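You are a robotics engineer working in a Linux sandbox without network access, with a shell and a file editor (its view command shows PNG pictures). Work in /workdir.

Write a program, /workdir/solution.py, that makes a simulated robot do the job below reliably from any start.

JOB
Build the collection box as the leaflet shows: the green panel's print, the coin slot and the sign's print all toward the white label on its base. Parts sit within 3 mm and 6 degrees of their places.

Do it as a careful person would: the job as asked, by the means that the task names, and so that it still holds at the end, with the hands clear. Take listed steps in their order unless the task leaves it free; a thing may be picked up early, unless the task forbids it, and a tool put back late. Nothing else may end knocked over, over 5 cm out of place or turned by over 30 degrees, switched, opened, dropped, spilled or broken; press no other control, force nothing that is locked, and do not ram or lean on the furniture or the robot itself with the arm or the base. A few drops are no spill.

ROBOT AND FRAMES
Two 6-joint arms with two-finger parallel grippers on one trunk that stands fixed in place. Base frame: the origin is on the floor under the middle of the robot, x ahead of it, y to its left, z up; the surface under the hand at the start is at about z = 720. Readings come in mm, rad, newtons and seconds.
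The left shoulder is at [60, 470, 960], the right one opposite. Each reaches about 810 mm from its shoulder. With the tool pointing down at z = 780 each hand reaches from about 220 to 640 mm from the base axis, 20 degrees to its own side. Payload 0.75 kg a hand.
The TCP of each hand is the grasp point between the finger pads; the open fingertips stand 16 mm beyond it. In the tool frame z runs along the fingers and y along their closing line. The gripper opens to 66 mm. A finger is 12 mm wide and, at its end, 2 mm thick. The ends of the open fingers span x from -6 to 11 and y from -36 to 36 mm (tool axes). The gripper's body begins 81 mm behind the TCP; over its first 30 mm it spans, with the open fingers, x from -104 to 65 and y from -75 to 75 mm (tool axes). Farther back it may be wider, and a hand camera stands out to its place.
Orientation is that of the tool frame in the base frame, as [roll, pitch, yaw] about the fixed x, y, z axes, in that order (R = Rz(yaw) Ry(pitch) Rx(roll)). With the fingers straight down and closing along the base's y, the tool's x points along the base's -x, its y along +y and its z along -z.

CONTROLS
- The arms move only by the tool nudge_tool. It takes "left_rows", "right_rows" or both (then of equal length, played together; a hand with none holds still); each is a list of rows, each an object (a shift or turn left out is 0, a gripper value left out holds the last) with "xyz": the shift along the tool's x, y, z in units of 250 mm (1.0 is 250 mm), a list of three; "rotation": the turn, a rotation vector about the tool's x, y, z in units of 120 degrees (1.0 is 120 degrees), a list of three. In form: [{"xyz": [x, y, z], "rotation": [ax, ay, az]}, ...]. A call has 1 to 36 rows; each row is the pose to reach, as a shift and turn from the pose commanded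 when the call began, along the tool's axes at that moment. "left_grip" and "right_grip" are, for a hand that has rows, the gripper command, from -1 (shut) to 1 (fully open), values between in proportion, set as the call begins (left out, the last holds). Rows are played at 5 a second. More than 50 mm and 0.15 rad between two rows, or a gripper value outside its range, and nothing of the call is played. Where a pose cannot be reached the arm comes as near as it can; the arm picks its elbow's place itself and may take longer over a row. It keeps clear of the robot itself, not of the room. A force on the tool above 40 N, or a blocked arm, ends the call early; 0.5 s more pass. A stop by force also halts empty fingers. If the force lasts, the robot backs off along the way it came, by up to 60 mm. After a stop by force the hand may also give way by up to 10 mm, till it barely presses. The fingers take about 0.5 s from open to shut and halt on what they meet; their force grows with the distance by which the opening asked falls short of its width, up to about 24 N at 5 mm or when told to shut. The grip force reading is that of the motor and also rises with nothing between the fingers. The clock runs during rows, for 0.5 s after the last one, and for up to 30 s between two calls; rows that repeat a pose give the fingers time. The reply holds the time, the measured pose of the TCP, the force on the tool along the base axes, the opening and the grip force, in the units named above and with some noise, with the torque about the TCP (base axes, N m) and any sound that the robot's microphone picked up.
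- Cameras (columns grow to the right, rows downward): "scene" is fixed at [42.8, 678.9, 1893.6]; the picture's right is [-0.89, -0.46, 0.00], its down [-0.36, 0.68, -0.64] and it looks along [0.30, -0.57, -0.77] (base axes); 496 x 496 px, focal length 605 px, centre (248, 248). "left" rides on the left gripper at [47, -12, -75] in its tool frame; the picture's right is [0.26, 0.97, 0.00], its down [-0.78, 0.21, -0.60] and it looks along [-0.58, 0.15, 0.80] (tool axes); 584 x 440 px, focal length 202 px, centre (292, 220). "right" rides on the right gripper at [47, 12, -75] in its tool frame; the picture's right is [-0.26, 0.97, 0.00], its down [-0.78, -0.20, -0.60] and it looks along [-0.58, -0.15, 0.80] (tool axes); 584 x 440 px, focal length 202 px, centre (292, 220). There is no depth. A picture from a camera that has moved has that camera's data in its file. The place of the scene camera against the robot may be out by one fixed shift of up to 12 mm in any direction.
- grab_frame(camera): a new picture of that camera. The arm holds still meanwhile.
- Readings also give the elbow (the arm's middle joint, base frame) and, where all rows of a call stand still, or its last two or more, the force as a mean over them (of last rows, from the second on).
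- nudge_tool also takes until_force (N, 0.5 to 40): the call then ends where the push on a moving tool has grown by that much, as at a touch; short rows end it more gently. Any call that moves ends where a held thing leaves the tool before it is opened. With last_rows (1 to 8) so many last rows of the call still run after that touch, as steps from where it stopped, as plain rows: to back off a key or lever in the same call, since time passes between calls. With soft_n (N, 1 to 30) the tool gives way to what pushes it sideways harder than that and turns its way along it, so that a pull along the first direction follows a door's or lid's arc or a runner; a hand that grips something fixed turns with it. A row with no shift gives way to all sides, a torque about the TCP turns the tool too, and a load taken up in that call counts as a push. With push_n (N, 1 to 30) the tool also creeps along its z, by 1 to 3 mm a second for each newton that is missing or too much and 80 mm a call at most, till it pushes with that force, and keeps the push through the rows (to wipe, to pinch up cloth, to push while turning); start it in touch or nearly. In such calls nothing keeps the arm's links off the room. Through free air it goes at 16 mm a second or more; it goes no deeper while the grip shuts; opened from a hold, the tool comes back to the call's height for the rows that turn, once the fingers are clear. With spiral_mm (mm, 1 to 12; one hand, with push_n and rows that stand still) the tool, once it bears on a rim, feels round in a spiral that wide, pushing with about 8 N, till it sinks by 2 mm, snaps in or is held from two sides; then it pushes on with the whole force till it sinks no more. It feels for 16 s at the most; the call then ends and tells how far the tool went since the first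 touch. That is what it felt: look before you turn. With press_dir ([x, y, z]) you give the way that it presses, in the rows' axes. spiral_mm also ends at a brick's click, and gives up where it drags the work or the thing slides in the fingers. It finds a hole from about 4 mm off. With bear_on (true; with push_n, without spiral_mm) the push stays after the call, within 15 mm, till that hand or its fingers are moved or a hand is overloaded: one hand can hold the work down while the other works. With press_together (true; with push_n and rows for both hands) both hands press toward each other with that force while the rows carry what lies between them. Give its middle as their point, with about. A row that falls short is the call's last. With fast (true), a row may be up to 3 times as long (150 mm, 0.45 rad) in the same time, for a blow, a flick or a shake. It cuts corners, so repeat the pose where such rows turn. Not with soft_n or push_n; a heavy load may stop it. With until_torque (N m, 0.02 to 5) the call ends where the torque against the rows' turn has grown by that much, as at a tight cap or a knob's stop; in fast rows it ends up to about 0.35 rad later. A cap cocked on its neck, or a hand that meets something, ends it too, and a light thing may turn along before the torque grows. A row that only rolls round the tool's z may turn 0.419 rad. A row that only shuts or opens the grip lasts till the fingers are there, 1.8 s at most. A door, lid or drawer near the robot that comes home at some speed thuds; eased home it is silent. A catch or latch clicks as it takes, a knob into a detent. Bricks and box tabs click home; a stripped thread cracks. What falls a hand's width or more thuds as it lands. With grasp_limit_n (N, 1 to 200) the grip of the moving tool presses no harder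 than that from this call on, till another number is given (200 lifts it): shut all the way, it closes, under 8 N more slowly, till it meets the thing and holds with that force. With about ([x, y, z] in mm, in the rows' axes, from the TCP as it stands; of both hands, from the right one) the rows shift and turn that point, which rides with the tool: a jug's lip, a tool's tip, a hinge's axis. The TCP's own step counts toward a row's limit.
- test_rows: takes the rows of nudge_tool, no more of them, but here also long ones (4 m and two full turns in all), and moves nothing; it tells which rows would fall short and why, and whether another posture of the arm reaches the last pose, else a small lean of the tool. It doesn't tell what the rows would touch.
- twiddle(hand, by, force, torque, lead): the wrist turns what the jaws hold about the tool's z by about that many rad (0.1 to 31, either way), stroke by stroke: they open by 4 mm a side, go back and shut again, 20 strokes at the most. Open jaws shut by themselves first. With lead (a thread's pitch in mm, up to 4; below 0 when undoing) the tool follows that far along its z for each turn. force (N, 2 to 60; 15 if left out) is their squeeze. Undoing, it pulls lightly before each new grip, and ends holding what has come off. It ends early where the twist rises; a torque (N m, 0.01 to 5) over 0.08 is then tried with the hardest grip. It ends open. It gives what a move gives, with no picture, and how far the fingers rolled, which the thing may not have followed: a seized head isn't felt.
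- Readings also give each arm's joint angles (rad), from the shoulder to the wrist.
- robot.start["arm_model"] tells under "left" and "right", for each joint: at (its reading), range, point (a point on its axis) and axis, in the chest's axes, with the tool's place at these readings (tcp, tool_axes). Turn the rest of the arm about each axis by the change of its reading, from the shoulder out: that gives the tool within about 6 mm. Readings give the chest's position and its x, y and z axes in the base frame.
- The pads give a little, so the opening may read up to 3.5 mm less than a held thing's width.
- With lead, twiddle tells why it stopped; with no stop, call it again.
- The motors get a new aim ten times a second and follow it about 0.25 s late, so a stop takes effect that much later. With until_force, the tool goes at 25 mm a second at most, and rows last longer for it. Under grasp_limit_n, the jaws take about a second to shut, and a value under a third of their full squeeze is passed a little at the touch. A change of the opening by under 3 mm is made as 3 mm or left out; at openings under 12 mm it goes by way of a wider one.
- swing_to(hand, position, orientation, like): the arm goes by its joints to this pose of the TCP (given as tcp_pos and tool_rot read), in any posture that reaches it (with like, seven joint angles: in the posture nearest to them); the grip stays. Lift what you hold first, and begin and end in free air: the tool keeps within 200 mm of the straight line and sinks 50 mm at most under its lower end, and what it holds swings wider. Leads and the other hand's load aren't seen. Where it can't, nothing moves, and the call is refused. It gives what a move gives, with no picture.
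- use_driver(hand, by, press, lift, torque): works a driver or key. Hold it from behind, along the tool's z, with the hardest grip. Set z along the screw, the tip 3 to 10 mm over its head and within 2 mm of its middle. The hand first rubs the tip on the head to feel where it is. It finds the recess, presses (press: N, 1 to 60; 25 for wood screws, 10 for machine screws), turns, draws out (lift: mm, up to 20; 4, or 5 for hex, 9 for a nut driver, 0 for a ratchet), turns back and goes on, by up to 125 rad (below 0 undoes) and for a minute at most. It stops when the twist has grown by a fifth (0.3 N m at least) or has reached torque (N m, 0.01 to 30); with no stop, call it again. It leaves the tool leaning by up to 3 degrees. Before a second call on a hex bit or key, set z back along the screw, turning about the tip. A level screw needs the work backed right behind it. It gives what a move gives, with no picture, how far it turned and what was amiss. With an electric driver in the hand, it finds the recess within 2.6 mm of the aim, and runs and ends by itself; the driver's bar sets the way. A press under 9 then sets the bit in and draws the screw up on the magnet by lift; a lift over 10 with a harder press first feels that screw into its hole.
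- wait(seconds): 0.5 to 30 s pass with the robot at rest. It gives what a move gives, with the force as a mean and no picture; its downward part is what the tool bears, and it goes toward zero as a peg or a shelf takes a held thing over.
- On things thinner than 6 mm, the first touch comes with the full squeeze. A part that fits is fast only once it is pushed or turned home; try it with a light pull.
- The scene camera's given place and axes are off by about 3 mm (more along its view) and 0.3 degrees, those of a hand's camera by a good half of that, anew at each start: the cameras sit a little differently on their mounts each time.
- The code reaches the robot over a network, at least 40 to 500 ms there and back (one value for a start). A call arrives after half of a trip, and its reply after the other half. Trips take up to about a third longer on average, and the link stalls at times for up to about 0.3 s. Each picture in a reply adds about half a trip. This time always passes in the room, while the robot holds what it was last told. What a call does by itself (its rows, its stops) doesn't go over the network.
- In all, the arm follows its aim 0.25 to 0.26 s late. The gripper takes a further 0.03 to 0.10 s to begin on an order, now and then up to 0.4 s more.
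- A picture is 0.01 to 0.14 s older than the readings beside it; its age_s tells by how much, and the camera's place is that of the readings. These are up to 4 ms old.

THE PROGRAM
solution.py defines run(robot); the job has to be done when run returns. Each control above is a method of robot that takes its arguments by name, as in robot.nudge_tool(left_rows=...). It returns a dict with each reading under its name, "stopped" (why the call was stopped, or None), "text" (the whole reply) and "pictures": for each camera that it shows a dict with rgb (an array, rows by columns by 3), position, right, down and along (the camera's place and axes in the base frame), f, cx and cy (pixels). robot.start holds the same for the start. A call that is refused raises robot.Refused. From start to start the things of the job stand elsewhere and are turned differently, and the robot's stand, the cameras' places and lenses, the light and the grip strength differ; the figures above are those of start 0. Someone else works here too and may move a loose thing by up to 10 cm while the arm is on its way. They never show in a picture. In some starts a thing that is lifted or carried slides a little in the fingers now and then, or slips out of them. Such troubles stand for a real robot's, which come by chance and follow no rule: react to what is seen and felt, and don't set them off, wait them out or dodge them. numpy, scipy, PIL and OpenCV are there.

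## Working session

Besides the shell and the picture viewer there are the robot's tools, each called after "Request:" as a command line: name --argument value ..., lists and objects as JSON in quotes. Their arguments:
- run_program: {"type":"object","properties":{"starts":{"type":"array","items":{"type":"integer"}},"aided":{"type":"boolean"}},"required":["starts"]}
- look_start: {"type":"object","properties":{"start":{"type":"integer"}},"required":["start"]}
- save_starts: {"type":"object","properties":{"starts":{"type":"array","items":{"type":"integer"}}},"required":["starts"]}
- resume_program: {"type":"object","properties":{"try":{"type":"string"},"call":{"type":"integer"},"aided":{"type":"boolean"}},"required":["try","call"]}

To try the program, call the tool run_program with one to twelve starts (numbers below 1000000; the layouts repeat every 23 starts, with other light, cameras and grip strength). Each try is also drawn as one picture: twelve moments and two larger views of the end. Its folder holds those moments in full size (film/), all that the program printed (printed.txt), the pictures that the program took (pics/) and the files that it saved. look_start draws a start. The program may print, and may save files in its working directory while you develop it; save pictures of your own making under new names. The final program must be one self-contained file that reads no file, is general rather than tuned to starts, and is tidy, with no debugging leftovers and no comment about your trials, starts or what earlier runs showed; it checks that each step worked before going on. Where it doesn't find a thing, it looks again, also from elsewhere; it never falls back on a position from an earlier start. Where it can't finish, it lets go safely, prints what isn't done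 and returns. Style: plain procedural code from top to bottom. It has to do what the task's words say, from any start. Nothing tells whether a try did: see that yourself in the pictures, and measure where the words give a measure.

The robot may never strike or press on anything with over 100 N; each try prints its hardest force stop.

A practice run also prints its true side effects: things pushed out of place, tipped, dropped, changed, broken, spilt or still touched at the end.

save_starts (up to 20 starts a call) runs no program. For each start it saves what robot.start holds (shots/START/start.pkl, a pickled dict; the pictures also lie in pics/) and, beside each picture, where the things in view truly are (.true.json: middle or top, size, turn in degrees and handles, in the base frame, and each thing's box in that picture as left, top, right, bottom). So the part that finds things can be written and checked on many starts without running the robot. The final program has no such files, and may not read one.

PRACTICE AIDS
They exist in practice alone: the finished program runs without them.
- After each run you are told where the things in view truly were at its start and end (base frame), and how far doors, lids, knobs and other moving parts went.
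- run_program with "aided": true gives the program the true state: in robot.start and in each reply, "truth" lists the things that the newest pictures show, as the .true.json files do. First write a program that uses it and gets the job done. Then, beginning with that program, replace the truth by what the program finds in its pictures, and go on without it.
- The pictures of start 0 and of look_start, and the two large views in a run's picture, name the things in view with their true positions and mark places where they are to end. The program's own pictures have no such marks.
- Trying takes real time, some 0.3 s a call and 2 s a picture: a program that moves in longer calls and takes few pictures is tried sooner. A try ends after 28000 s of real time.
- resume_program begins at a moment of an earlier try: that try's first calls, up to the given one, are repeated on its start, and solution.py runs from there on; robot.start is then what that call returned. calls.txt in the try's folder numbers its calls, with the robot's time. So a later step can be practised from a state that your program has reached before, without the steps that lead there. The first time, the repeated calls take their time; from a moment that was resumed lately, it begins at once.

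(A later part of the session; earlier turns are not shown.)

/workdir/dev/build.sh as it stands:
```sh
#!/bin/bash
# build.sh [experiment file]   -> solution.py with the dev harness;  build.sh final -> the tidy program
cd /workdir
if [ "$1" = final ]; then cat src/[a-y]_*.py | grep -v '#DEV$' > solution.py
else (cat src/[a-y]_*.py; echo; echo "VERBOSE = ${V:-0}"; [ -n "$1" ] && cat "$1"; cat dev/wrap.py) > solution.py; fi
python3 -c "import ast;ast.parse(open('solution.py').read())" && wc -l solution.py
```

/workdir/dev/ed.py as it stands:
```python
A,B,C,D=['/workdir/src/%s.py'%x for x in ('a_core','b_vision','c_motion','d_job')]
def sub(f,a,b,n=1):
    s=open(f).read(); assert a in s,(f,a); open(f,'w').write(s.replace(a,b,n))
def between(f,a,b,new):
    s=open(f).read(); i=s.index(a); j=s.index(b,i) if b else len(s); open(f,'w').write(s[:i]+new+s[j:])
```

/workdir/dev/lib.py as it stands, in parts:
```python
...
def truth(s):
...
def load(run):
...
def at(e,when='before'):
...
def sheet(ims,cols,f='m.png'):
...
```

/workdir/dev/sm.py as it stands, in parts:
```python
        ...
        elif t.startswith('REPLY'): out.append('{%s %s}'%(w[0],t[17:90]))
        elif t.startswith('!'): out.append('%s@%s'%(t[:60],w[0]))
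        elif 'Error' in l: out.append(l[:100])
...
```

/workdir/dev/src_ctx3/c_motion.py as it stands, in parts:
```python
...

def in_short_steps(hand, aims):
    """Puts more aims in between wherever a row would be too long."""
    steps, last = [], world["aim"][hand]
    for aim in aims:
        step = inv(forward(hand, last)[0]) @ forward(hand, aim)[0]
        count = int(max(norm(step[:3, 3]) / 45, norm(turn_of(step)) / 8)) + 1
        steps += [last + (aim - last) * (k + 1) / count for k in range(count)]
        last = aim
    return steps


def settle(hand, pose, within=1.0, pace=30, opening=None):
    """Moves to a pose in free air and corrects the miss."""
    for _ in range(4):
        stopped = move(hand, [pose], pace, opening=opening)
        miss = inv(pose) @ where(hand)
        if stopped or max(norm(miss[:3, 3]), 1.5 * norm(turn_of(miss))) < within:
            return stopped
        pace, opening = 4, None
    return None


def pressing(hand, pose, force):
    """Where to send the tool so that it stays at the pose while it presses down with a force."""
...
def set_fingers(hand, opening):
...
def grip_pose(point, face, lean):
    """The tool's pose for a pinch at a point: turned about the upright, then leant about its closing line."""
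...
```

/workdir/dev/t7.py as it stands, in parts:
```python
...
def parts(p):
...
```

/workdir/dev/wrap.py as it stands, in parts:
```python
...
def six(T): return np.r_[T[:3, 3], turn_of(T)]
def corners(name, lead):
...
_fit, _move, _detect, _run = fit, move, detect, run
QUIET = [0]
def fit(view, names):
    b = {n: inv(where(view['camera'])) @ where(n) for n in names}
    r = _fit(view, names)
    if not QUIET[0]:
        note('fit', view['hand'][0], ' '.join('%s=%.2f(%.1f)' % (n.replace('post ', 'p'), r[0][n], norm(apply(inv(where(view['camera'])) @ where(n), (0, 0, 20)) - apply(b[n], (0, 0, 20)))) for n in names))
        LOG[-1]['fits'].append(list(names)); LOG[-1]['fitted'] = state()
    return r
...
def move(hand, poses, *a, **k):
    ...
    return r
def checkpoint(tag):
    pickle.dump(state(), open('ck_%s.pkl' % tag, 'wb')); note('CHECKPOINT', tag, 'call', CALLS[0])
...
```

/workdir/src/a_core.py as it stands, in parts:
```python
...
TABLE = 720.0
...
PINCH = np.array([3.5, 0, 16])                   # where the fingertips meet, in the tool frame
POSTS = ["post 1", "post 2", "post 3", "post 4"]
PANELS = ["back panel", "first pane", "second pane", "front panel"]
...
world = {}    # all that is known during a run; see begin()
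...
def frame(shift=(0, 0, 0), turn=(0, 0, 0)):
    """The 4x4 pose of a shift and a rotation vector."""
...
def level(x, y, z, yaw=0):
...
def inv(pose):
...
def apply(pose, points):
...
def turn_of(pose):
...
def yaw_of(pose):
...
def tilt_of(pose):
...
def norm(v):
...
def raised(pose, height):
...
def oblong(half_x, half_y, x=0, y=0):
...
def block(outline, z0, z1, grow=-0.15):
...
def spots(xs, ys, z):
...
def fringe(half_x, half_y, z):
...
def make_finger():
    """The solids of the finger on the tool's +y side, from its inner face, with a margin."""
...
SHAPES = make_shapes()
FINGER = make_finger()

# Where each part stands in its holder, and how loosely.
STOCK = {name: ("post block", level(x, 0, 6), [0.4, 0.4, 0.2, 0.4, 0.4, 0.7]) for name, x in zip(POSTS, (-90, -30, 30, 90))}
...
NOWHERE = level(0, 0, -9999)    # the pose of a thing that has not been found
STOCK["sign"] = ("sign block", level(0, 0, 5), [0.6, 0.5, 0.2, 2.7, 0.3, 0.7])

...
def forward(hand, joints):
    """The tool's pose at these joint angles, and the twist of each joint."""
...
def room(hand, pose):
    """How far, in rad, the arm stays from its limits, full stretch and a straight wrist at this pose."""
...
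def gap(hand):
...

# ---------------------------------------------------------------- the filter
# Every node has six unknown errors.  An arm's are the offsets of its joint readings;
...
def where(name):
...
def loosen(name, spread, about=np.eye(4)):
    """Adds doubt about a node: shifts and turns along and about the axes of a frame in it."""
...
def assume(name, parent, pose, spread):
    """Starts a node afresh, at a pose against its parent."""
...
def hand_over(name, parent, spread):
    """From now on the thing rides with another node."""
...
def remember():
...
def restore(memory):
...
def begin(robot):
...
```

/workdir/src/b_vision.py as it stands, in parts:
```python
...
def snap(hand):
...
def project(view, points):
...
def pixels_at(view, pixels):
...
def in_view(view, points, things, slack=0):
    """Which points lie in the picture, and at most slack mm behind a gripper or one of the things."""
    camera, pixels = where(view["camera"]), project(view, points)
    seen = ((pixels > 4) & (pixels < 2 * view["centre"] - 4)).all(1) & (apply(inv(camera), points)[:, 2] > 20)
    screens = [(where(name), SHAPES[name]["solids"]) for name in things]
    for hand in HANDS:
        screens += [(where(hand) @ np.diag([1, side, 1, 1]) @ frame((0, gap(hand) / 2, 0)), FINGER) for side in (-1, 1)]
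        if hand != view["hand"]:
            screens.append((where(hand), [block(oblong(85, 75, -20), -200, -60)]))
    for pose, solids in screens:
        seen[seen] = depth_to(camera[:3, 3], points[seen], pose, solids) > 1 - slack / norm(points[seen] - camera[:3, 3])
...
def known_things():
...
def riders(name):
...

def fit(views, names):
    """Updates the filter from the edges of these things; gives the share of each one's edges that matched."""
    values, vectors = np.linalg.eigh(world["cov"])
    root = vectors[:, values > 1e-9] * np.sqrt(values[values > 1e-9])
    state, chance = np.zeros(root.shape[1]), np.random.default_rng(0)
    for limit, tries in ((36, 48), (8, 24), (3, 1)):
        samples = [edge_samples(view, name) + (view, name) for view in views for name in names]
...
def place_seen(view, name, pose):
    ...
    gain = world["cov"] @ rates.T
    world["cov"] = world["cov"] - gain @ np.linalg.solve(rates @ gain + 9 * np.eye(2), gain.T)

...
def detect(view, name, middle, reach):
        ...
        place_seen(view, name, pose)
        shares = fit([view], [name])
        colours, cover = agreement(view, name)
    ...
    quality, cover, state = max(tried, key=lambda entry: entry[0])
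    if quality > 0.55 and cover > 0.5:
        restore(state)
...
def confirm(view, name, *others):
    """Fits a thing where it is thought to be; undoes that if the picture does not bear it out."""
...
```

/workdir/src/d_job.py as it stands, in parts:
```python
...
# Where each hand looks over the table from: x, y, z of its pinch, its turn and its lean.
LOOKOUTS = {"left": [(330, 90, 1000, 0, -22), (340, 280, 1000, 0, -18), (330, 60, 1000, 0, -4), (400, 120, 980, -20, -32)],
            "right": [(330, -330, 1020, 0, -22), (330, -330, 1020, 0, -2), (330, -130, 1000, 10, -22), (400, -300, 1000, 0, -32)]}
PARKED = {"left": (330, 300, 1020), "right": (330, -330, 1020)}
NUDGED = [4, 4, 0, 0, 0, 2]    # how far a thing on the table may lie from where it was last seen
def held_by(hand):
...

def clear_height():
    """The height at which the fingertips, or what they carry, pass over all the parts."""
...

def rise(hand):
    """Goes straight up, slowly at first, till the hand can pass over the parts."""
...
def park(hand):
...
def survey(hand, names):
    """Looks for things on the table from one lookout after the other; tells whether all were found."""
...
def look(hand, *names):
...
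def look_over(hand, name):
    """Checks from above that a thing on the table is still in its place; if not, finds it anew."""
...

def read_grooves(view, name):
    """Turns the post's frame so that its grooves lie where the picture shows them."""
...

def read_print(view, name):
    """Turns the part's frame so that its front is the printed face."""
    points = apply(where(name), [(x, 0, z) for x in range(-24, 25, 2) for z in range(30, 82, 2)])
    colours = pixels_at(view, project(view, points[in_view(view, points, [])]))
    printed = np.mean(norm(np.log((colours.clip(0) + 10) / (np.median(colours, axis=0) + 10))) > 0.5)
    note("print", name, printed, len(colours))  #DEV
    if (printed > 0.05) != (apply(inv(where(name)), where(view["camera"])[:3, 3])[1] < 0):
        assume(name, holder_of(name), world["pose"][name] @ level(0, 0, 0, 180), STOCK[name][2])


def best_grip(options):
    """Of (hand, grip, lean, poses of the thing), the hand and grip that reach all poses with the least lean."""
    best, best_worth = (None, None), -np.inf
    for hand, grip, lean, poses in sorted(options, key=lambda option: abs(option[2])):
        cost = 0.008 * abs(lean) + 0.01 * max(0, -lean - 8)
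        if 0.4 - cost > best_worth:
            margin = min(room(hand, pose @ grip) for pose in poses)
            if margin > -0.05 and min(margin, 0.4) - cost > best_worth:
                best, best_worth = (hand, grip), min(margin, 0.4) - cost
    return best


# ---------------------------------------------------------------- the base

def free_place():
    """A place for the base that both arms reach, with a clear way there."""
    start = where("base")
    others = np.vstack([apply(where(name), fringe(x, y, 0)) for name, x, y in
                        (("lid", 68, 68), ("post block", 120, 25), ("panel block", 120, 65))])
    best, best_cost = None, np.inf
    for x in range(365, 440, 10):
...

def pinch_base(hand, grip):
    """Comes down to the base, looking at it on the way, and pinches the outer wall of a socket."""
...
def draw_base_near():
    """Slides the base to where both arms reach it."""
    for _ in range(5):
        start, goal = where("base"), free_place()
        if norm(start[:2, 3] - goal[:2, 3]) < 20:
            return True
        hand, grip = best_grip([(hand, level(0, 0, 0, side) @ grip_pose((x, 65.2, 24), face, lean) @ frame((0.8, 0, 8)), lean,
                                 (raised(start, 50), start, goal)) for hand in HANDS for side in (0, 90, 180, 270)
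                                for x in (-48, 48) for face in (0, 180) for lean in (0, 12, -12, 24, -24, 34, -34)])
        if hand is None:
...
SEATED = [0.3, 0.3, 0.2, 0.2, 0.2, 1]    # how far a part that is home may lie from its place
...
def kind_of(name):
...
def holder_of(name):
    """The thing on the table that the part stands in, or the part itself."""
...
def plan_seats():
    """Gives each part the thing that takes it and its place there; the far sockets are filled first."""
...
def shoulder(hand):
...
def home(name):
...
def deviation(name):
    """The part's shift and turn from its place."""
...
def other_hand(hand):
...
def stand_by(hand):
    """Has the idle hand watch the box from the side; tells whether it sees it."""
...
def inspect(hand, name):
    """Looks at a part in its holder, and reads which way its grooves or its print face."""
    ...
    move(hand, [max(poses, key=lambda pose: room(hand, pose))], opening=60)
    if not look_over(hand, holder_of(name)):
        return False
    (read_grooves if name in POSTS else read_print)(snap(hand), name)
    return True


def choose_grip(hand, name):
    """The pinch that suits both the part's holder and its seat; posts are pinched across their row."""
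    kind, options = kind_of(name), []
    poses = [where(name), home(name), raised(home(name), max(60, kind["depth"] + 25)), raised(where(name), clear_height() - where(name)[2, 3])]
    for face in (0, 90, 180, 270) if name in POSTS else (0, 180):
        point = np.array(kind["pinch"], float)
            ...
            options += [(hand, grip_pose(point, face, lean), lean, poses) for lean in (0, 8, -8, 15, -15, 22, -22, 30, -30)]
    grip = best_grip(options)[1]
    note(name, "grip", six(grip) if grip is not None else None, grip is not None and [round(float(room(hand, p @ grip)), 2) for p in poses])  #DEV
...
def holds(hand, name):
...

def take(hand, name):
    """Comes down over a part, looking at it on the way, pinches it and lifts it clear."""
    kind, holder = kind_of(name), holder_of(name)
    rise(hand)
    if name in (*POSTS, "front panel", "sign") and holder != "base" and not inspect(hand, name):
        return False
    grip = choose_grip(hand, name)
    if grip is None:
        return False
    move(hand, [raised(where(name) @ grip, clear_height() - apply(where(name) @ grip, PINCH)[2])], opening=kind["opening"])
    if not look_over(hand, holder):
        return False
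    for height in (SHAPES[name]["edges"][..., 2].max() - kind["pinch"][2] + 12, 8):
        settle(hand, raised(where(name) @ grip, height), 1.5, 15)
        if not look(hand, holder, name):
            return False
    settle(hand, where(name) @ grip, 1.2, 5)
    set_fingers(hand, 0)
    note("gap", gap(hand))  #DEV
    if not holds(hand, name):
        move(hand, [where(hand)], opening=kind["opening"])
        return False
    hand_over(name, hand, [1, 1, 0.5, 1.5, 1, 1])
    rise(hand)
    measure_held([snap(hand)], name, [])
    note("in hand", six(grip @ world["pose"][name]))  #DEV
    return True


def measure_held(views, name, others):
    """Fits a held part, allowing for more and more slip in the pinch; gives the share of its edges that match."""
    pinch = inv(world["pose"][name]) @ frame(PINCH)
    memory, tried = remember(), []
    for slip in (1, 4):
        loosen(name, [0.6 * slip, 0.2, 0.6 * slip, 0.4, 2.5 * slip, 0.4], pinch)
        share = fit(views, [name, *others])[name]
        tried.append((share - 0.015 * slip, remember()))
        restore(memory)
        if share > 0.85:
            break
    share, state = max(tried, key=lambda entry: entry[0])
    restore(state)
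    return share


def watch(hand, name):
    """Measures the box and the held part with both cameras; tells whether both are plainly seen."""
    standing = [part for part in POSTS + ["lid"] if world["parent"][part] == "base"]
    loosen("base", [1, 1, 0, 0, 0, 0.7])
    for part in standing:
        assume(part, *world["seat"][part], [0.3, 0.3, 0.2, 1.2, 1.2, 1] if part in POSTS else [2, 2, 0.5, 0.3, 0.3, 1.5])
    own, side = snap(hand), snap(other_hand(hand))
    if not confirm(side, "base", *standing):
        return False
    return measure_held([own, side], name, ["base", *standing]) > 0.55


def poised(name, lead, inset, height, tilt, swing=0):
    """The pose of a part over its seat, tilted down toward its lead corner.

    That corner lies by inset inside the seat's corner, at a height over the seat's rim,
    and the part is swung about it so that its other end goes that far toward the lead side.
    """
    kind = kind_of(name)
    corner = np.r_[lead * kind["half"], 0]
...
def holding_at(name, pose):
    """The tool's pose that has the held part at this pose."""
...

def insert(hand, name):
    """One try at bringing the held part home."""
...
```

View /workdir/dev/m.png

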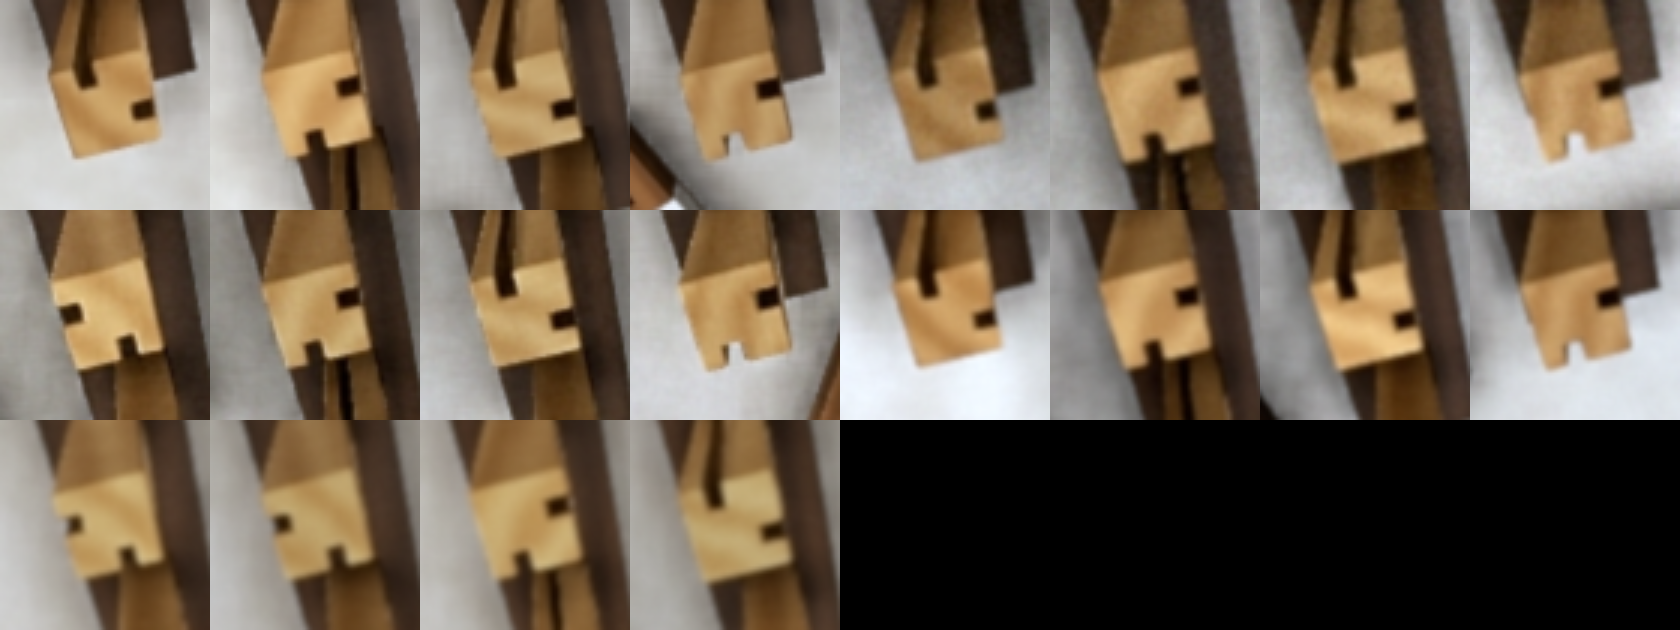

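```bash
cd /workdir/dev && cat > t19.py <<'E'
from lib import *
import sys
ims=[]
for run in sys.argv[1:]:
    LOG=load(run)[0]
    for name in ('front panel','sign'):
      rows=[]
      for e in LOG:
        if 'fitted' not in e or not any(name in f for f in e['fits']): continue
        v=at(e,'fitted'); c=apply(inv(where(name)),where(v['camera'])[:3,3])-(0,0,55)
        if abs(c[1])/norm(c)<.25: continue
        pts=apply(where(name),[(x,0,z) for x in range(-24,25,2) for z in range(30,82,2)])
        s=in_view(v,pts,[t for t in known_things() if t!=name])
        if s.mean()<.6: continue
        col=pixels_at(v,project(v,pts[s])); pr=np.mean(norm(np.log((col.clip(0)+10)/(np.median(col,axis=0)+10)))>.5)
        rows.append('%d%s:%s%.2f'%(e['call'],e['hand'][0],'F' if c[1]<0 else 'B',pr))
        if c[1]>0 and len(ims)<16 and len(rows)%2:
            p=project(v,apply(where(name),(0,0,55))).astype(int).clip(70,370); ims.append(cv2.resize(v['image'][p[1]-70:p[1]+70,p[0]-70:p[0]+70,::-1].clip(0,255).astype(np.uint8),None,fx=1.5,fy=1.5))
      print(run,name,*rows)
sheet(ims,8)
E
python3 t19.py 015 016_start4 016_start9 016_start11
```

```text
015 front panel 450l:B0.09 468l:B0.09 472l:B0.09 475l:B0.08 494l:B0.09 497l:B0.07
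015 sign 581r:F0.11 585r:F0.13 592r:F0.12 595r:F0.11 598r:F0.11 604r:F0.18
016_start4 front panel
016_start4 sign
016_start9 front panel 388l:F0.90 394l:F0.94 401l:F0.95 406l:F0.91 411l:F0.94 418l:F0.90 421l:F0.94 424l:F0.88 429l:F0.88
016_start9 sign
016_start11 front panel 406l:F0.89 414l:F0.94 418l:F0.93 425l:F0.89 458l:F0.90 462l:F0.89 474l:F0.90 478l:F0.89
016_start11 sign
```

```bash
cd /workdir/dev && python3 mm.py 2 3 015:468r:200,60,400,260 015:565r:200,100,400,300 015:603r:150,40,450,340
```

```text
(no output)
```

View /workdir/dev/m.png

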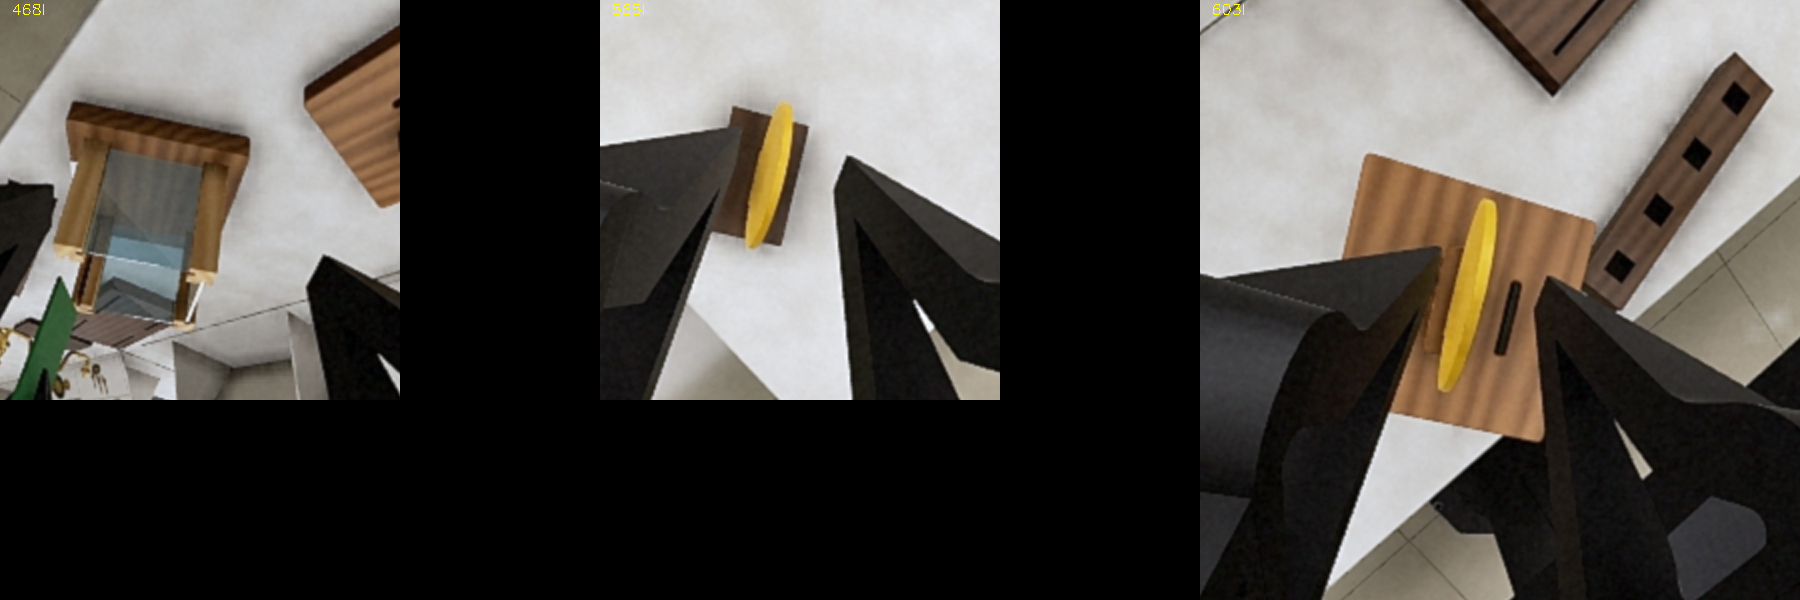

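```bash
cd /workdir/dev && python3 - <<'E'
from ed import *
# ---- core
sub(A,'[0.6, 0.5, 0.2, 2.7, 0.3, 0.7]','[0.6, 0.6, 0.2, 4, 0.3, 0.7]')
sub(A,'FINGER = make_finger()\n','FINGER = make_finger()\nGRIPPER = block(oblong(89, 79, -20), -200, -72)    # the body above the fingers, with a margin\n')
sub(B,'[block(oblong(85, 75, -20), -200, -60)]','[GRIPPER]')
# ---- vision
sub(B,'rates @ gain + 9 * np.eye(2)','rates @ gain + 16 * np.eye(2)')
sub(B,'shares = fit([view], [name])','shares = fit([view], [name, *riders(name)])')
sub(B,'if quality > 0.55 and cover > 0.5:','if quality > 0.58 and cover > 0.45:')
# ---- motion
between(C,'def in_short_steps(','def settle(','''def in_short_steps(hand, aims):
    """Puts more aims in between wherever a row would be too long."""
    steps = [world["aim"][hand]]
    while aims:
        step = inv(forward(hand, steps[-1])[0]) @ forward(hand, aims[0])[0]
        if norm(step[:3, 3]) > 45 or norm(turn_of(step)) > 8:
            aims = [(steps[-1] + aims[0]) / 2] + aims
        else:
            steps, aims = steps + aims[:1], aims[1:]
    return steps[1:]


''')
# ---- job
between(D,'LOOKOUTS = ','PARKED = ','''LOOKOUTS = {"left": [(370, 80, 990, 0, -6), (420, 270, 990, 0, -14), (400, 90, 970, 0, -22),
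                     (480, 330, 970, 0, -16), (310, 60, 1010, 0, 0), (320, 290, 1010, 0, 0)],
            "right": [(330, -330, 1020, 0, -6), (460, -330, 990, 0, -12), (400, -170, 990, 0, -10),
                      (300, -330, 1020, 0, 4), (450, -250, 980, 0, -24), (320, -90, 1010, 0, -4)]}
''')
between(D,'def clear_height(','def rise(','''def corners_of(names):
    return np.vstack([apply(where(name), SHAPES[name]["edges"]).reshape(-1, 3) for name in names])


def clear_height():
    """The height at which the fingertips, or what they carry, pass over all the parts."""
    standing = [name for name in SHAPES if world["parent"][name] not in HANDS]
    return 25 + max(TABLE + 124, corners_of(standing)[:, 2].max())


''')
between(D,'def read_grooves(','def read_print(','''def contrast(view, name, points, ground):
    """How far the colours at points of a part differ from those of its ground."""
    colours, plain = (pixels_at(view, project(view, apply(where(name), some))).clip(0) + 10 for some in (points, ground))
    return norm(np.log(colours / np.median(plain, axis=0)))


def read_grooves(view, name):
    """Turns the post's frame so that its grooves lie where its top shows them; tells whether it does."""
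    notches = np.vstack([spots((6.5, 8), (-3, -2), 116), spots((-3, -2), (6.5, 8), 116)])
    turns = [level(0, 0, 0, yaw) for yaw in (0, 90, 180, 270)]
    depths = [contrast(view, name, apply(turn, notches), spots((-3, 0, 3), (-3, 0, 3), 116)).mean() for turn in turns]
    note("grooves", np.array(depths))  #DEV
    assume(name, holder_of(name), world["pose"][name] @ turns[np.argmax(depths)], STOCK[name][2])
    return max(depths) > 0.5 + sorted(depths)[-2]


''')
between(D,'def read_print(','# ---------------------------------------------------------------- the base','''def read_print(view, name):
    """Turns the part's frame so that its front is the printed face; tells whether the face is in view."""
    face = np.array([(x, 0, z) for x in range(-24, 25, 2) for z in range(30, 82, 2)], float)
    face = face[in_view(view, apply(where(name), face), [])]
    if len(face) < 400:
        return False
    printed = np.mean(contrast(view, name, face, face) > 0.5)
    note("print", name, printed, len(face))  #DEV
    if (printed > 0.1) != (apply(inv(where(name)), where(view["camera"])[:3, 3])[1] < 0):
        assume(name, holder_of(name), world["pose"][name] @ level(0, 0, 0, 180), STOCK[name][2])
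    return True


def best_grip(name, options):
    """Of (hand, grip, lean, poses of the thing), the hand and grip that reach all poses freely, with the least lean."""
    others = corners_of([other for other in known_things() if other != name])
    best, best_worth = (None, None), -np.inf
    for hand, grip, lean, poses in sorted(options, key=lambda option: abs(option[2])):
        cost = 0.008 * abs(lean) + 0.01 * max(0, -lean - 8)
        if 0.4 - cost <= best_worth:
            continue
        if any((apply(inv(pose @ grip), others) @ GRIPPER[:, :3].T + GRIPPER[:, 3]).max(1).min() < 0 for pose in poses):
            continue
        margin = min(0.4, *[room(hand, pose @ grip) for pose in poses])
        if margin > -0.08 and margin - cost > best_worth:
            best, best_worth = (hand, grip), margin - cost
    return best


''')
between(D,'def free_place(','def pinch_base(','''def free_place(yaw):
    """A place for the base that both arms reach, with a clear way there."""
    start = where("base")
    others = np.vstack([apply(where(name), fringe(x, y, 0)) for name, x, y in
                        (("lid", 68, 68), ("post block", 120, 25), ("panel block", 120, 65))])
    best, best_cost = None, np.inf
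    for x in range(362, 440, 8):
        for y in range(-110, 40, 8):
            goal = level(x, y, TABLE, yaw)
            clear = min(abs(apply(inv(between(start, goal, share)), others)[:, :2]).max(1).min() - 72 for share in (0.3, 0.6, 1))
            cost = np.hypot(x - WORKPLACE[0], y - WORKPLACE[1]) + 4 * max(0, 18 - clear)
            if cost < best_cost:
                best, best_cost = goal, cost
    return best


''')
sub(D,'# ---------------------------------------------------------------- the base\n\n','''# ---------------------------------------------------------------- the base

WORKPLACE = (362, -30)    # where both arms reach the whole height of the box


''')
sub(D,'''    """Slides the base to where both arms reach it."""
    for _ in range(5):
        start, goal = where("base"), free_place()
''','''    """Slides the base to where both arms reach it, turning it a little toward square with the robot."""
    yaw = yaw_of(where("base"))
    yaw += np.clip((45 - yaw) % 90 - 45, -22, 22)
    for _ in range(6):
        start, goal = where("base"), free_place(yaw)
''')
sub(D,'hand, grip = best_grip([(hand, level(0, 0, 0, side) @ grip_pose((x, 65.2, 24), face, lean) @ frame((0.8, 0, 8)), lean,\n                                 (raised(start, 50), start, goal)) for hand in HANDS for side in (0, 90, 180, 270)\n                                for x in (-48, 48) for face in (0, 180) for lean in (0, 12, -12, 24, -24, 34, -34)])',
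'''poses = (raised(start, 50), start, between(start, goal, 0.5), goal)
        hand, grip = best_grip("base", [
            (hand, level(0, 0, 0, side) @ grip_pose((x, 65.2, 24), face, lean) @ frame((0.8, 0, 8)), lean, poses)
            for hand in HANDS for side in (0, 90, 180, 270) for x in (-48, 48) for face in (0, 180)
            for lean in (0, 12, -12, 24, -24, 34, -34)])''')
sub(D,'''    if not look_over(hand, holder_of(name)):
        return False
    (read_grooves if name in POSTS else read_print)(snap(hand), name)
    return True
''','''    if not look_over(hand, holder_of(name)):
        return False
    view = snap(hand)
    return confirm(view, holder_of(name), name) and (read_grooves if name in POSTS else read_print)(view, name)
''')
sub(D,'grip = best_grip(options)[1]','grip = best_grip(name, options)[1]')
between(D,'def take(','def measure_held(','''def take(hand, name):
    """Comes down over a part, looking at it on the way, and pinches it."""
    kind, holder = kind_of(name), holder_of(name)
    rise(hand)
    if name in (*POSTS, "front panel", "sign") and holder != "base" and not inspect(hand, name):
        return
    grip = choose_grip(hand, name)
    if grip is None:
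        return
    move(hand, [raised(where(name) @ grip, clear_height() - apply(where(name) @ grip, PINCH)[2])], opening=kind["opening"])
    if not look_over(hand, holder):
        return
    for height in (overhang(name) + 12, 8):
        settle(hand, raised(where(name) @ grip, height), 1.5, 15)
        if not look(hand, holder, name):
            return
    settle(hand, where(name) @ grip, 1.2, 5)
    set_fingers(hand, 0)
    note("gap", gap(hand))  #DEV
    if holds(hand, name):
        hand_over(name, hand, [1, 1, 0.5, 1.5, 1, 1])
        rise(hand)
        measure_held([snap(hand)], name, [])
        note("in hand", six(grip @ world["pose"][name]))  #DEV
    else:
        draw_back(hand, name)


def overhang(name):
    """How far the part stands up beyond the pinch."""
    return SHAPES[name]["edges"][..., 2].max() - kind_of(name)["pinch"][2]


def draw_back(hand, name):
    """Opens the fingers and draws them off the part."""
    move(hand, [where(hand)], opening=kind_of(name)["opening"])
    move(hand, [where(hand) @ frame((0, 0, -overhang(name) - 15))], 12)
    rise(hand)


''')
between(D,'def measure_held(','def poised(','''def measure_held(views, name, others):
    """Fits a held part, allowing for little and for much slip in the pinch; gives the share of its edges that match."""
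    pinch = inv(world["pose"][name]) @ frame(PINCH)
    memory, tried = remember(), []
    for slip in (1, 4):
        loosen(name, [0.6 * slip, 0.2, 0.6 * slip, 0.4, 2.5 * slip, 0.4], pinch)
        share = fit(views, [name, *others])[name]
        tried.append((share - 0.015 * slip, remember()))
        restore(memory)
        if share > 0.85:
            break
    share, state = max(tried, key=lambda entry: entry[0])
    restore(state)
    return share


def look_at_box(hand, name):
    """Takes a picture with each hand and finds the box in the idle hand's; gives the pictures and the box's parts."""
    standing = [part for part in POSTS + ["lid"] if world["parent"][part] == "base" and part != name]
    loosen("base", [1, 1, 0, 0, 0, 0.7])
    for part in standing:
        assume(part, *world["seat"][part], [0.3, 0.3, 0.2, 1.2, 1.2, 1] if part in POSTS else [2, 2, 0.5, 0.3, 0.3, 1.5])
    views = [snap(hand), snap(other_hand(hand))]
    return views if confirm(views[1], "base", *standing) else None, ["base", *standing]


def watch(hand, name):
    """Measures the box and the held part with both cameras; tells whether both are plainly seen."""
    views, box = look_at_box(hand, name)
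    seen = holds(hand, name) and views is not None and measure_held(views, name, box) > 0.55
    if not seen: note("!unseen", gap(hand))  #DEV
    return seen


''')
between(D,'def insert(',None,'''def make_stroke(hand, name, lead, stroke):
    """Makes one stroke of the way in; tells whether the part has come as deep as it should."""
    poses = [pressing(hand, holding_at(name, poised(name, lead, *step)), force) for force, *step in stroke]
    _, inset, height, *tilt = stroke[-1]
    move(hand, poses, 2 if height > -50 else 5, touching=True)
    if not watch(hand, name):
        return False
    note("   stroke", stroke[-1], corners(name, lead))  #DEV
    underside = np.c_[oblong(*kind_of(name)["half"]), np.zeros(4)]
    short = apply(where(name), underside) - apply(poised(name, lead, inset, height, *tilt), underside)
    return short[:, 2].max() < 2 - 0.04 * height


def insert(hand, name):
    """One try at bringing the held part home."""
    kind = kind_of(name)
    lead = np.sign(apply(inv(home(name)), shoulder(hand))[:2])
    inset = kind["way"][0][0][1]
    rise(hand)
    if not stand_by(other_hand(hand)):
        return False
    move(hand, [holding_at(name, poised(name, lead, inset, clear_height() - home(name)[2, 3] - kind["depth"], 1))])
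    if not watch(hand, name):
        return False
    settle(hand, holding_at(name, poised(name, lead, inset, 9, 1)), 1.5, 10)
    if not watch(hand, name):
        return False
    settle(hand, holding_at(name, poised(name, lead, inset, 3, 1)), 0.9, 3)
    note("hover", lead, corners(name, lead))  #DEV
    for stroke in kind["way"]:
        if not any(holds(hand, name) and make_stroke(hand, name, lead, stroke) for _ in range(2)):
            return False
    return True


def is_home(hand, name):
    """Whether both cameras show the part in its place."""
    seat, place = world["seat"][name]
    assume(name, seat, place, [1, 1, 2, 1, 1, 1.5])
    views, box = look_at_box(hand, name)
    share = fit(views, [name, *box])[name] if views else 0
    shift, turn = deviation(name)
    note("left", share, shift, turn)  #DEV
    if share < 0.55 or norm(shift) > 3.5:
        note("!nothome")  #DEV
        return False
    assume(name, seat, place, SEATED)
    return True


def let_go(hand, name):
    """Takes the push off the part, and leaves it standing in its seat."""
    move(hand, [holding_at(name, home(name))], 3, touching=True)
    hand_over(name, world["seat"][name][0], SEATED)
    draw_back(hand, name)


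def set_down(hand):
    """Puts the held part down on the freest spot of the table; flat parts are laid on their side."""
    name = held_by(hand)
    others = corners_of([other for other in known_things() if other != name])
    places = spots(range(340, 520, 20), range(-220, 140, 20) if hand == "right" else range(0, 380, 20), TABLE + 2)
    place = max(places, key=lambda place: norm(others[:, :2] - place[:2]).min())
    pose = level(*place, yaw_of(where(name)))
    if kind_of(name)["thick"] < 10:
        pose = pose @ frame(turn=(-50 * np.sign(apply(inv(pose), shoulder(hand))[1]), 0, 0))
    rise(hand)
    move(hand, [holding_at(name, raised(pose, clear_height() - TABLE))])
    move(hand, [holding_at(name, pose)], 10)
    hand_over(name, None, NUDGED)
    move(hand, [where(hand)], opening=66)


def install(hand, name):
    """Takes a part and brings it home, going back to the step that is needed whenever one fails."""
    for _ in range(12):
        if not held_by(hand):
            if stand_by(other_hand(hand)):
                take(hand, name)
        elif not holds(hand, name):
            note("!lost", gap(hand))  #DEV
            return False
        elif insert(hand, name):
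            let_go(hand, name)
            if is_home(hand, name):
                return True
    return False


def run(robot):
    begin(robot)
    to_do = [*POSTS, *PANELS, "lid", "sign"]
    try:
        found = survey("left", ["base", "lid", "sign block"])
        park("left")
        if found and survey("right", ["post block", "panel block"]) and draw_base_near():
            plan_seats()
            while to_do:
                if to_do[0] == "lid":
                    park("left")
                if not install("left" if to_do[0] in ("lid", "sign") else "right", to_do[0]):
                    break
                to_do.pop(0)
        for hand in HANDS:
            if held_by(hand):
                set_down(hand)
            park(hand)
    except robot.Refused as reason:
        print("The robot refused a move:", reason)
    print("Not done: " + ", ".join(to_do) if to_do else "The collection box is built.")
''')
sub('wrap.py','''def fit(view, names):
    b = {n: inv(where(view['camera'])) @ where(n) for n in names}
    r = _fit(view, names)
    if not QUIET[0]:
        note('fit', view['hand'][0], ' '.join('%s=%.2f(%.1f)' % (n.replace('post ', 'p'), r[0][n], norm(apply(inv(where(view['camera'])) @ where(n), (0, 0, 20)) - apply(b[n], (0, 0, 20)))) for n in names))
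        LOG[-1]['fits'].append(list(names)); LOG[-1]['fitted'] = state()''','''def fit(views, names):
    view = views[0]; b = {n: inv(where(view['camera'])) @ where(n) for n in names}
    r = _fit(views, names)
    if not QUIET[0]:
        note('fit', ''.join(v['hand'][0] for v in views), '%.2f' % r['all'], ' '.join('%s=%.2f(%.1f)' % (n.replace('post ', 'p'), r[n], norm(apply(inv(where(view['camera'])) @ where(n), (0, 0, 20)) - apply(b[n], (0, 0, 20)))) for n in names))
        for e in LOG[-len(views):]: e['fits'].append(list(names)); e['fitted'] = state()''')
sub('wrap.py','''def checkpoint(tag):''','''_measure_held = measure_held
def measure_held(views, name, others):
    b = world['pose'][name]; r = _measure_held(views, name, others)
    for e in LOG[-len(views):]: e['fitted'] = state()
    d = world['pose'][name] @ inv(b); s = apply(d, PINCH) - PINCH
    if norm(s) > 2.5 or norm(turn_of(d)) > 5: note('!slid %.0f/%.0f' % (norm(s), norm(turn_of(d))), s, turn_of(d))
    return r
def checkpoint(tag):''')
sub('sm.py',"out.append('%s@%s'%(t[:60],w[0]))","out.append('%s@%s'%(t[:14].split('[')[0].strip(),w[0]))")
E
cd .. && dev/build.sh && cd dev && cat > t20.py <<'E'
# offline: planning over all layouts (drag grip, goal, grips for each part)
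from lib import *
def note(*a): pass
LOG,M,end=load('015'); import sys
for s in range(23):
    world.clear(); world.update({k:(v.copy() if hasattr(v,'copy') else v) for k,v in LOG[0]['before'].items()})
    T=truth(s)
    for n,t in (('base','collection box base'),('lid','slotted lid'),('sign block','egg-shaped sign'),('post block','post block'),('panel block','panel block')):
        world['pose'][n]=level(*T[t]['centre'][:2],720,T[t]['yaw'])
    for p,y in zip(POSTS,(180,270,180,90)): world['pose'][p]=world['pose'][p]@level(0,0,0,y)
    yaw=yaw_of(where('base')); yaw+=np.clip((45-yaw)%90-45,-22,22); start,goal=where('base'),free_place(yaw)
    poses=(raised(start,50),start,between(start,goal,.5),goal)
    hand,grip=best_grip('base',[(hand,level(0,0,0,side)@grip_pose((x,65.2,24),face,lean)@frame((0.8,0,8)),lean,poses) for hand in HANDS for side in (0,90,180,270) for x in (-48,48) for face in (0,180) for lean in (0,12,-12,24,-24,34,-34)])
    o='%2d %s %s '%(s,six(goal)[[0,1,5]].round(),hand and '%s %.2f/%d'%(hand[0],min(room(hand,p@grip) for p in poses),180-tilt_of(grip)))
    world['pose']['base']=frame((-5,-15,0))@goal; plan_seats()
    for n in [*POSTS,*PANELS,'lid','sign']:
        h='left' if n in('lid','sign') else 'right'; g=choose_grip(h,n)
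        ps=[where(n),home(n),raised(home(n),max(60,kind_of(n)['depth']+25)),raised(where(n),clear_height()-where(n)[2,3])]
        o+=' NONE' if g is None else ' %.2f/%d'%(min(room(h,p@g) for p in ps),round(180-tilt_of(g)))
        assume(n,*world['seat'][n],SEATED)
    print(o)
E
python3 t20.py
```

```text
1258 solution.pyTraceback (most recent call last):
  File "/workdir/dev/t20.py", line 17, in <module>
    h='left' if n in('lid','sign') else 'right'; g=choose_grip(h,n)
                                                   ~~~~~~~~~~~^^^^^
  File "<string>", line 971, in choose_grip
NameError: name 'note' is not defined. Did you mean: 'None'?
```

```bash
cd /workdir/dev && echo "def note(*a): pass" >> lib.py && python3 t20.py
```

```text
 0 [362. -54. -75.] r 0.32/0  0.36/8 0.37/0 0.34/0 0.34/0 0.32/0 0.43/0 0.32/0 0.61/0 0.30/15 0.15/22
 1 [362. -62. -72.] r 0.34/0  0.39/8 0.38/0 0.42/8 0.31/0 0.35/0 0.46/0 0.37/0 0.63/0 0.35/22 0.14/22
 2 [362. -30. -90.] r 0.22/11  0.25/8 0.40/0 0.43/0 0.40/0 0.26/8 0.33/0 0.33/0 0.44/0 0.34/15 0.43/22
 3 [362. -46. -90.] r 0.47/0  0.31/8 0.35/0 0.31/0 0.30/0 0.43/0 0.39/0 0.58/0 0.46/0 0.19/15 0.39/22
 4 [362. -30. -90.] r 0.29/11  0.25/8 0.40/0 0.42/0 0.42/0 0.29/8 0.33/0 0.37/0 0.44/0 0.16/8 0.24/15
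 5 [362. -30. -90.] r 0.50/0  0.25/8 0.36/0 0.34/0 0.35/0 0.38/0 0.33/0 0.49/0 0.44/0 0.39/15 0.24/15
 6 [362. -30. -90.] r 0.25/0  0.25/8 0.40/0 0.47/0 0.49/0 0.24/22 0.33/0 0.30/0 0.44/0 0.41/15 0.24/15
 7 [362. -30. -95.] r 0.24/0  0.25/8 0.38/0 0.45/0 0.46/0 0.20/22 0.37/8 0.28/0 0.44/0 0.22/8 0.48/22
 8 [362. -30. -90.] r 0.33/0  0.25/8 0.40/0 0.41/0 0.40/0 0.23/22 0.33/0 0.30/0 0.44/0 0.43/15 0.52/22
 9 [370. -54. -98.] r 0.35/0  0.25/0 0.42/0 0.41/0 0.37/0 0.38/0 0.38/0 0.44/0 0.59/0 0.29/22 0.45/30
10 [362. -30. -90.] r 0.49/0  0.25/8 0.41/8 0.29/0 0.28/0 0.33/0 0.33/0 0.43/0 0.44/0 0.44/15 0.52/22
11 [362. -46. -90.] r 0.50/0  0.31/8 0.35/0 0.32/0 0.32/0 0.43/0 0.39/0 0.48/0 0.46/0 0.38/15 0.39/22
12 [362. -30. -90.] r 0.29/11  0.25/8 0.40/0 0.46/0 0.41/0 0.12/30 0.33/0 0.05/15 0.44/0 0.31/15 0.33/22
13 [362. -30. -90.] r 0.33/0  0.25/8 0.40/0 0.40/0 0.40/0 0.27/15 0.33/0 0.37/0 0.44/0 0.44/15 0.52/22
14 [362. -30. -90.] r 0.33/0  0.25/8 0.40/0 0.36/0 0.34/0 0.31/0 0.33/0 0.33/0 0.44/0 0.42/15 0.24/15
15 [362. -30. -83.] r 0.31/0  0.32/15 0.42/0 0.44/0 0.43/0 0.21/22 0.35/0 0.25/0 0.48/0 0.44/15 0.41/22
16 [370. -70. -75.] r 0.32/0  0.39/8 0.41/0 0.46/8 0.38/8 0.27/15 0.46/0 0.36/0 0.50/0 0.11/15 0.19/22
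17 [362. -30. -89.] r 0.23/0  0.25/8 0.41/0 0.40/0 0.40/0 0.25/8 0.33/0 0.38/0 0.46/0 0.35/15 0.48/22
18 [362. -30. -87.] r 0.21/0  0.31/15 0.40/0 0.46/0 0.49/0 0.22/22 0.34/0 0.28/0 0.48/0 0.38/15 0.49/22
19 [362. -30. -85.] r 0.44/0  0.32/15 0.41/0 0.33/0 0.38/8 0.25/15 0.34/0 0.37/0 0.46/0 0.28/8 0.29/15
20 [362. -30. -90.] r 0.38/0  0.25/8 0.43/8 0.35/8 0.29/8 0.38/0 0.33/0 0.54/0 0.44/0 0.44/15 0.47/22
21 [362. -30. -99.] l 0.29/0  0.24/8 0.36/0 0.39/0 0.36/0 0.26/0 0.36/8 0.37/0 0.54/0 0.39/15 0.43/22
22 [362. -30. -90.] r 0.31/0  0.25/8 0.40/0 0.45/0 0.45/0 0.28/8 0.33/0 0.37/0 0.44/0 0.14/8 0.43/22
```

```bash
cd /workdir/dev && python3 - <<'E'
from ed import *
sub(A,'''# ---------------------------------------------------------------- the filter''','''def hand_solids(pose, opening):
    """The poses and solids of the two fingers and, last, of the gripper's body."""
    fingers = [(pose @ np.diag([1, side, 1, 1]) @ frame((0, opening / 2, 0)), FINGER) for side in (-1, 1)]
    return fingers + [(pose, [GRIPPER])]


# ---------------------------------------------------------------- the filter''')
between(B,'''        screens += [(where(hand) @ np.diag''','''    for pose, solids in screens:''','''        screens += hand_solids(where(hand), gap(hand))[:2 if hand == view["hand"] else 3]
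''')
sub(D,'''        if 0.4 - cost <= best_worth:
            continue
        if any((apply(inv(pose @ grip), others) @ GRIPPER[:, :3].T + GRIPPER[:, 3]).max(1).min() < 0 for pose in poses):
            continue
        margin = min(0.4, *[room(hand, pose @ grip) for pose in poses])
        if margin > -0.08 and margin - cost > best_worth:
            best, best_worth = (hand, grip), margin - cost
''','''        if 0.4 - cost > best_worth and not any(bumps(pose @ grip, others) for pose in poses):
            margin = min(0.4, *[room(hand, pose @ grip) for pose in poses])
            if margin > -0.15 and margin - cost > best_worth:
                best, best_worth = (hand, grip), margin - cost
''')
sub(D,'def best_grip(','''def bumps(pose, points):
    """Whether the gripper, with its tool at this pose, meets any of the points."""
    return any((apply(inv(part), points) @ planes[:, :3].T + planes[:, 3]).max(1).min() < 0
               for part, solids in hand_solids(pose, 10) for planes in solids)


def best_grip(''')
E
python3 t20.py | awk '{print}' | grep -E '^( 6| 7| 8|12|15|16|18) '
```

```text
 6 [362. -30. -90.] r 0.25/0  0.25/8 0.40/0 0.47/0 0.49/0 0.15/15 0.33/0 0.30/0 0.44/0 0.41/15 0.24/15
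 7 [362. -30. -95.] r 0.24/0  0.25/8 0.38/0 0.45/0 0.46/0 0.15/22 0.37/8 0.28/0 0.44/0 0.22/8 0.48/22
 8 [362. -30. -90.] r 0.33/0  0.25/8 0.40/0 0.41/0 0.40/0 0.08/15 0.33/0 0.30/0 0.44/0 0.43/15 0.52/22
12 [362. -30. -90.] r 0.29/11  0.25/8 0.40/0 0.46/0 0.41/0 -0.11/22 0.33/0 0.05/15 0.44/0 0.31/15 0.33/22
15 [362. -30. -83.] r 0.31/0  0.32/15 0.42/0 0.44/0 0.43/0 0.01/15 0.35/0 0.25/0 0.48/0 0.44/15 0.41/22
16 [370. -70. -75.] r 0.32/0  0.39/8 0.41/0 0.46/8 0.38/8 0.27/15 0.46/0 0.36/0 0.50/0 0.11/15 0.19/22
18 [362. -30. -87.] r 0.21/0  0.31/15 0.40/0 0.46/0 0.49/0 0.05/15 0.34/0 0.28/0 0.48/0 0.38/15 0.49/22
```

```bash
cd /workdir/dev && python3 - <<'E'
from ed import *
sub(D,'''    poses = [where(name), home(name), raised(home(name), max(60, kind["depth"] + 25)), raised(where(name), clear_height() - where(name)[2, 3])]
''','''    poses = [where(name), raised(where(name), clear_height() - 20 - where(name)[2, 3]),
             home(name), raised(home(name), max(50, kind["depth"] + 15))]
''')
E
cd .. && dev/build.sh
```

```text
1266 solution.py
```

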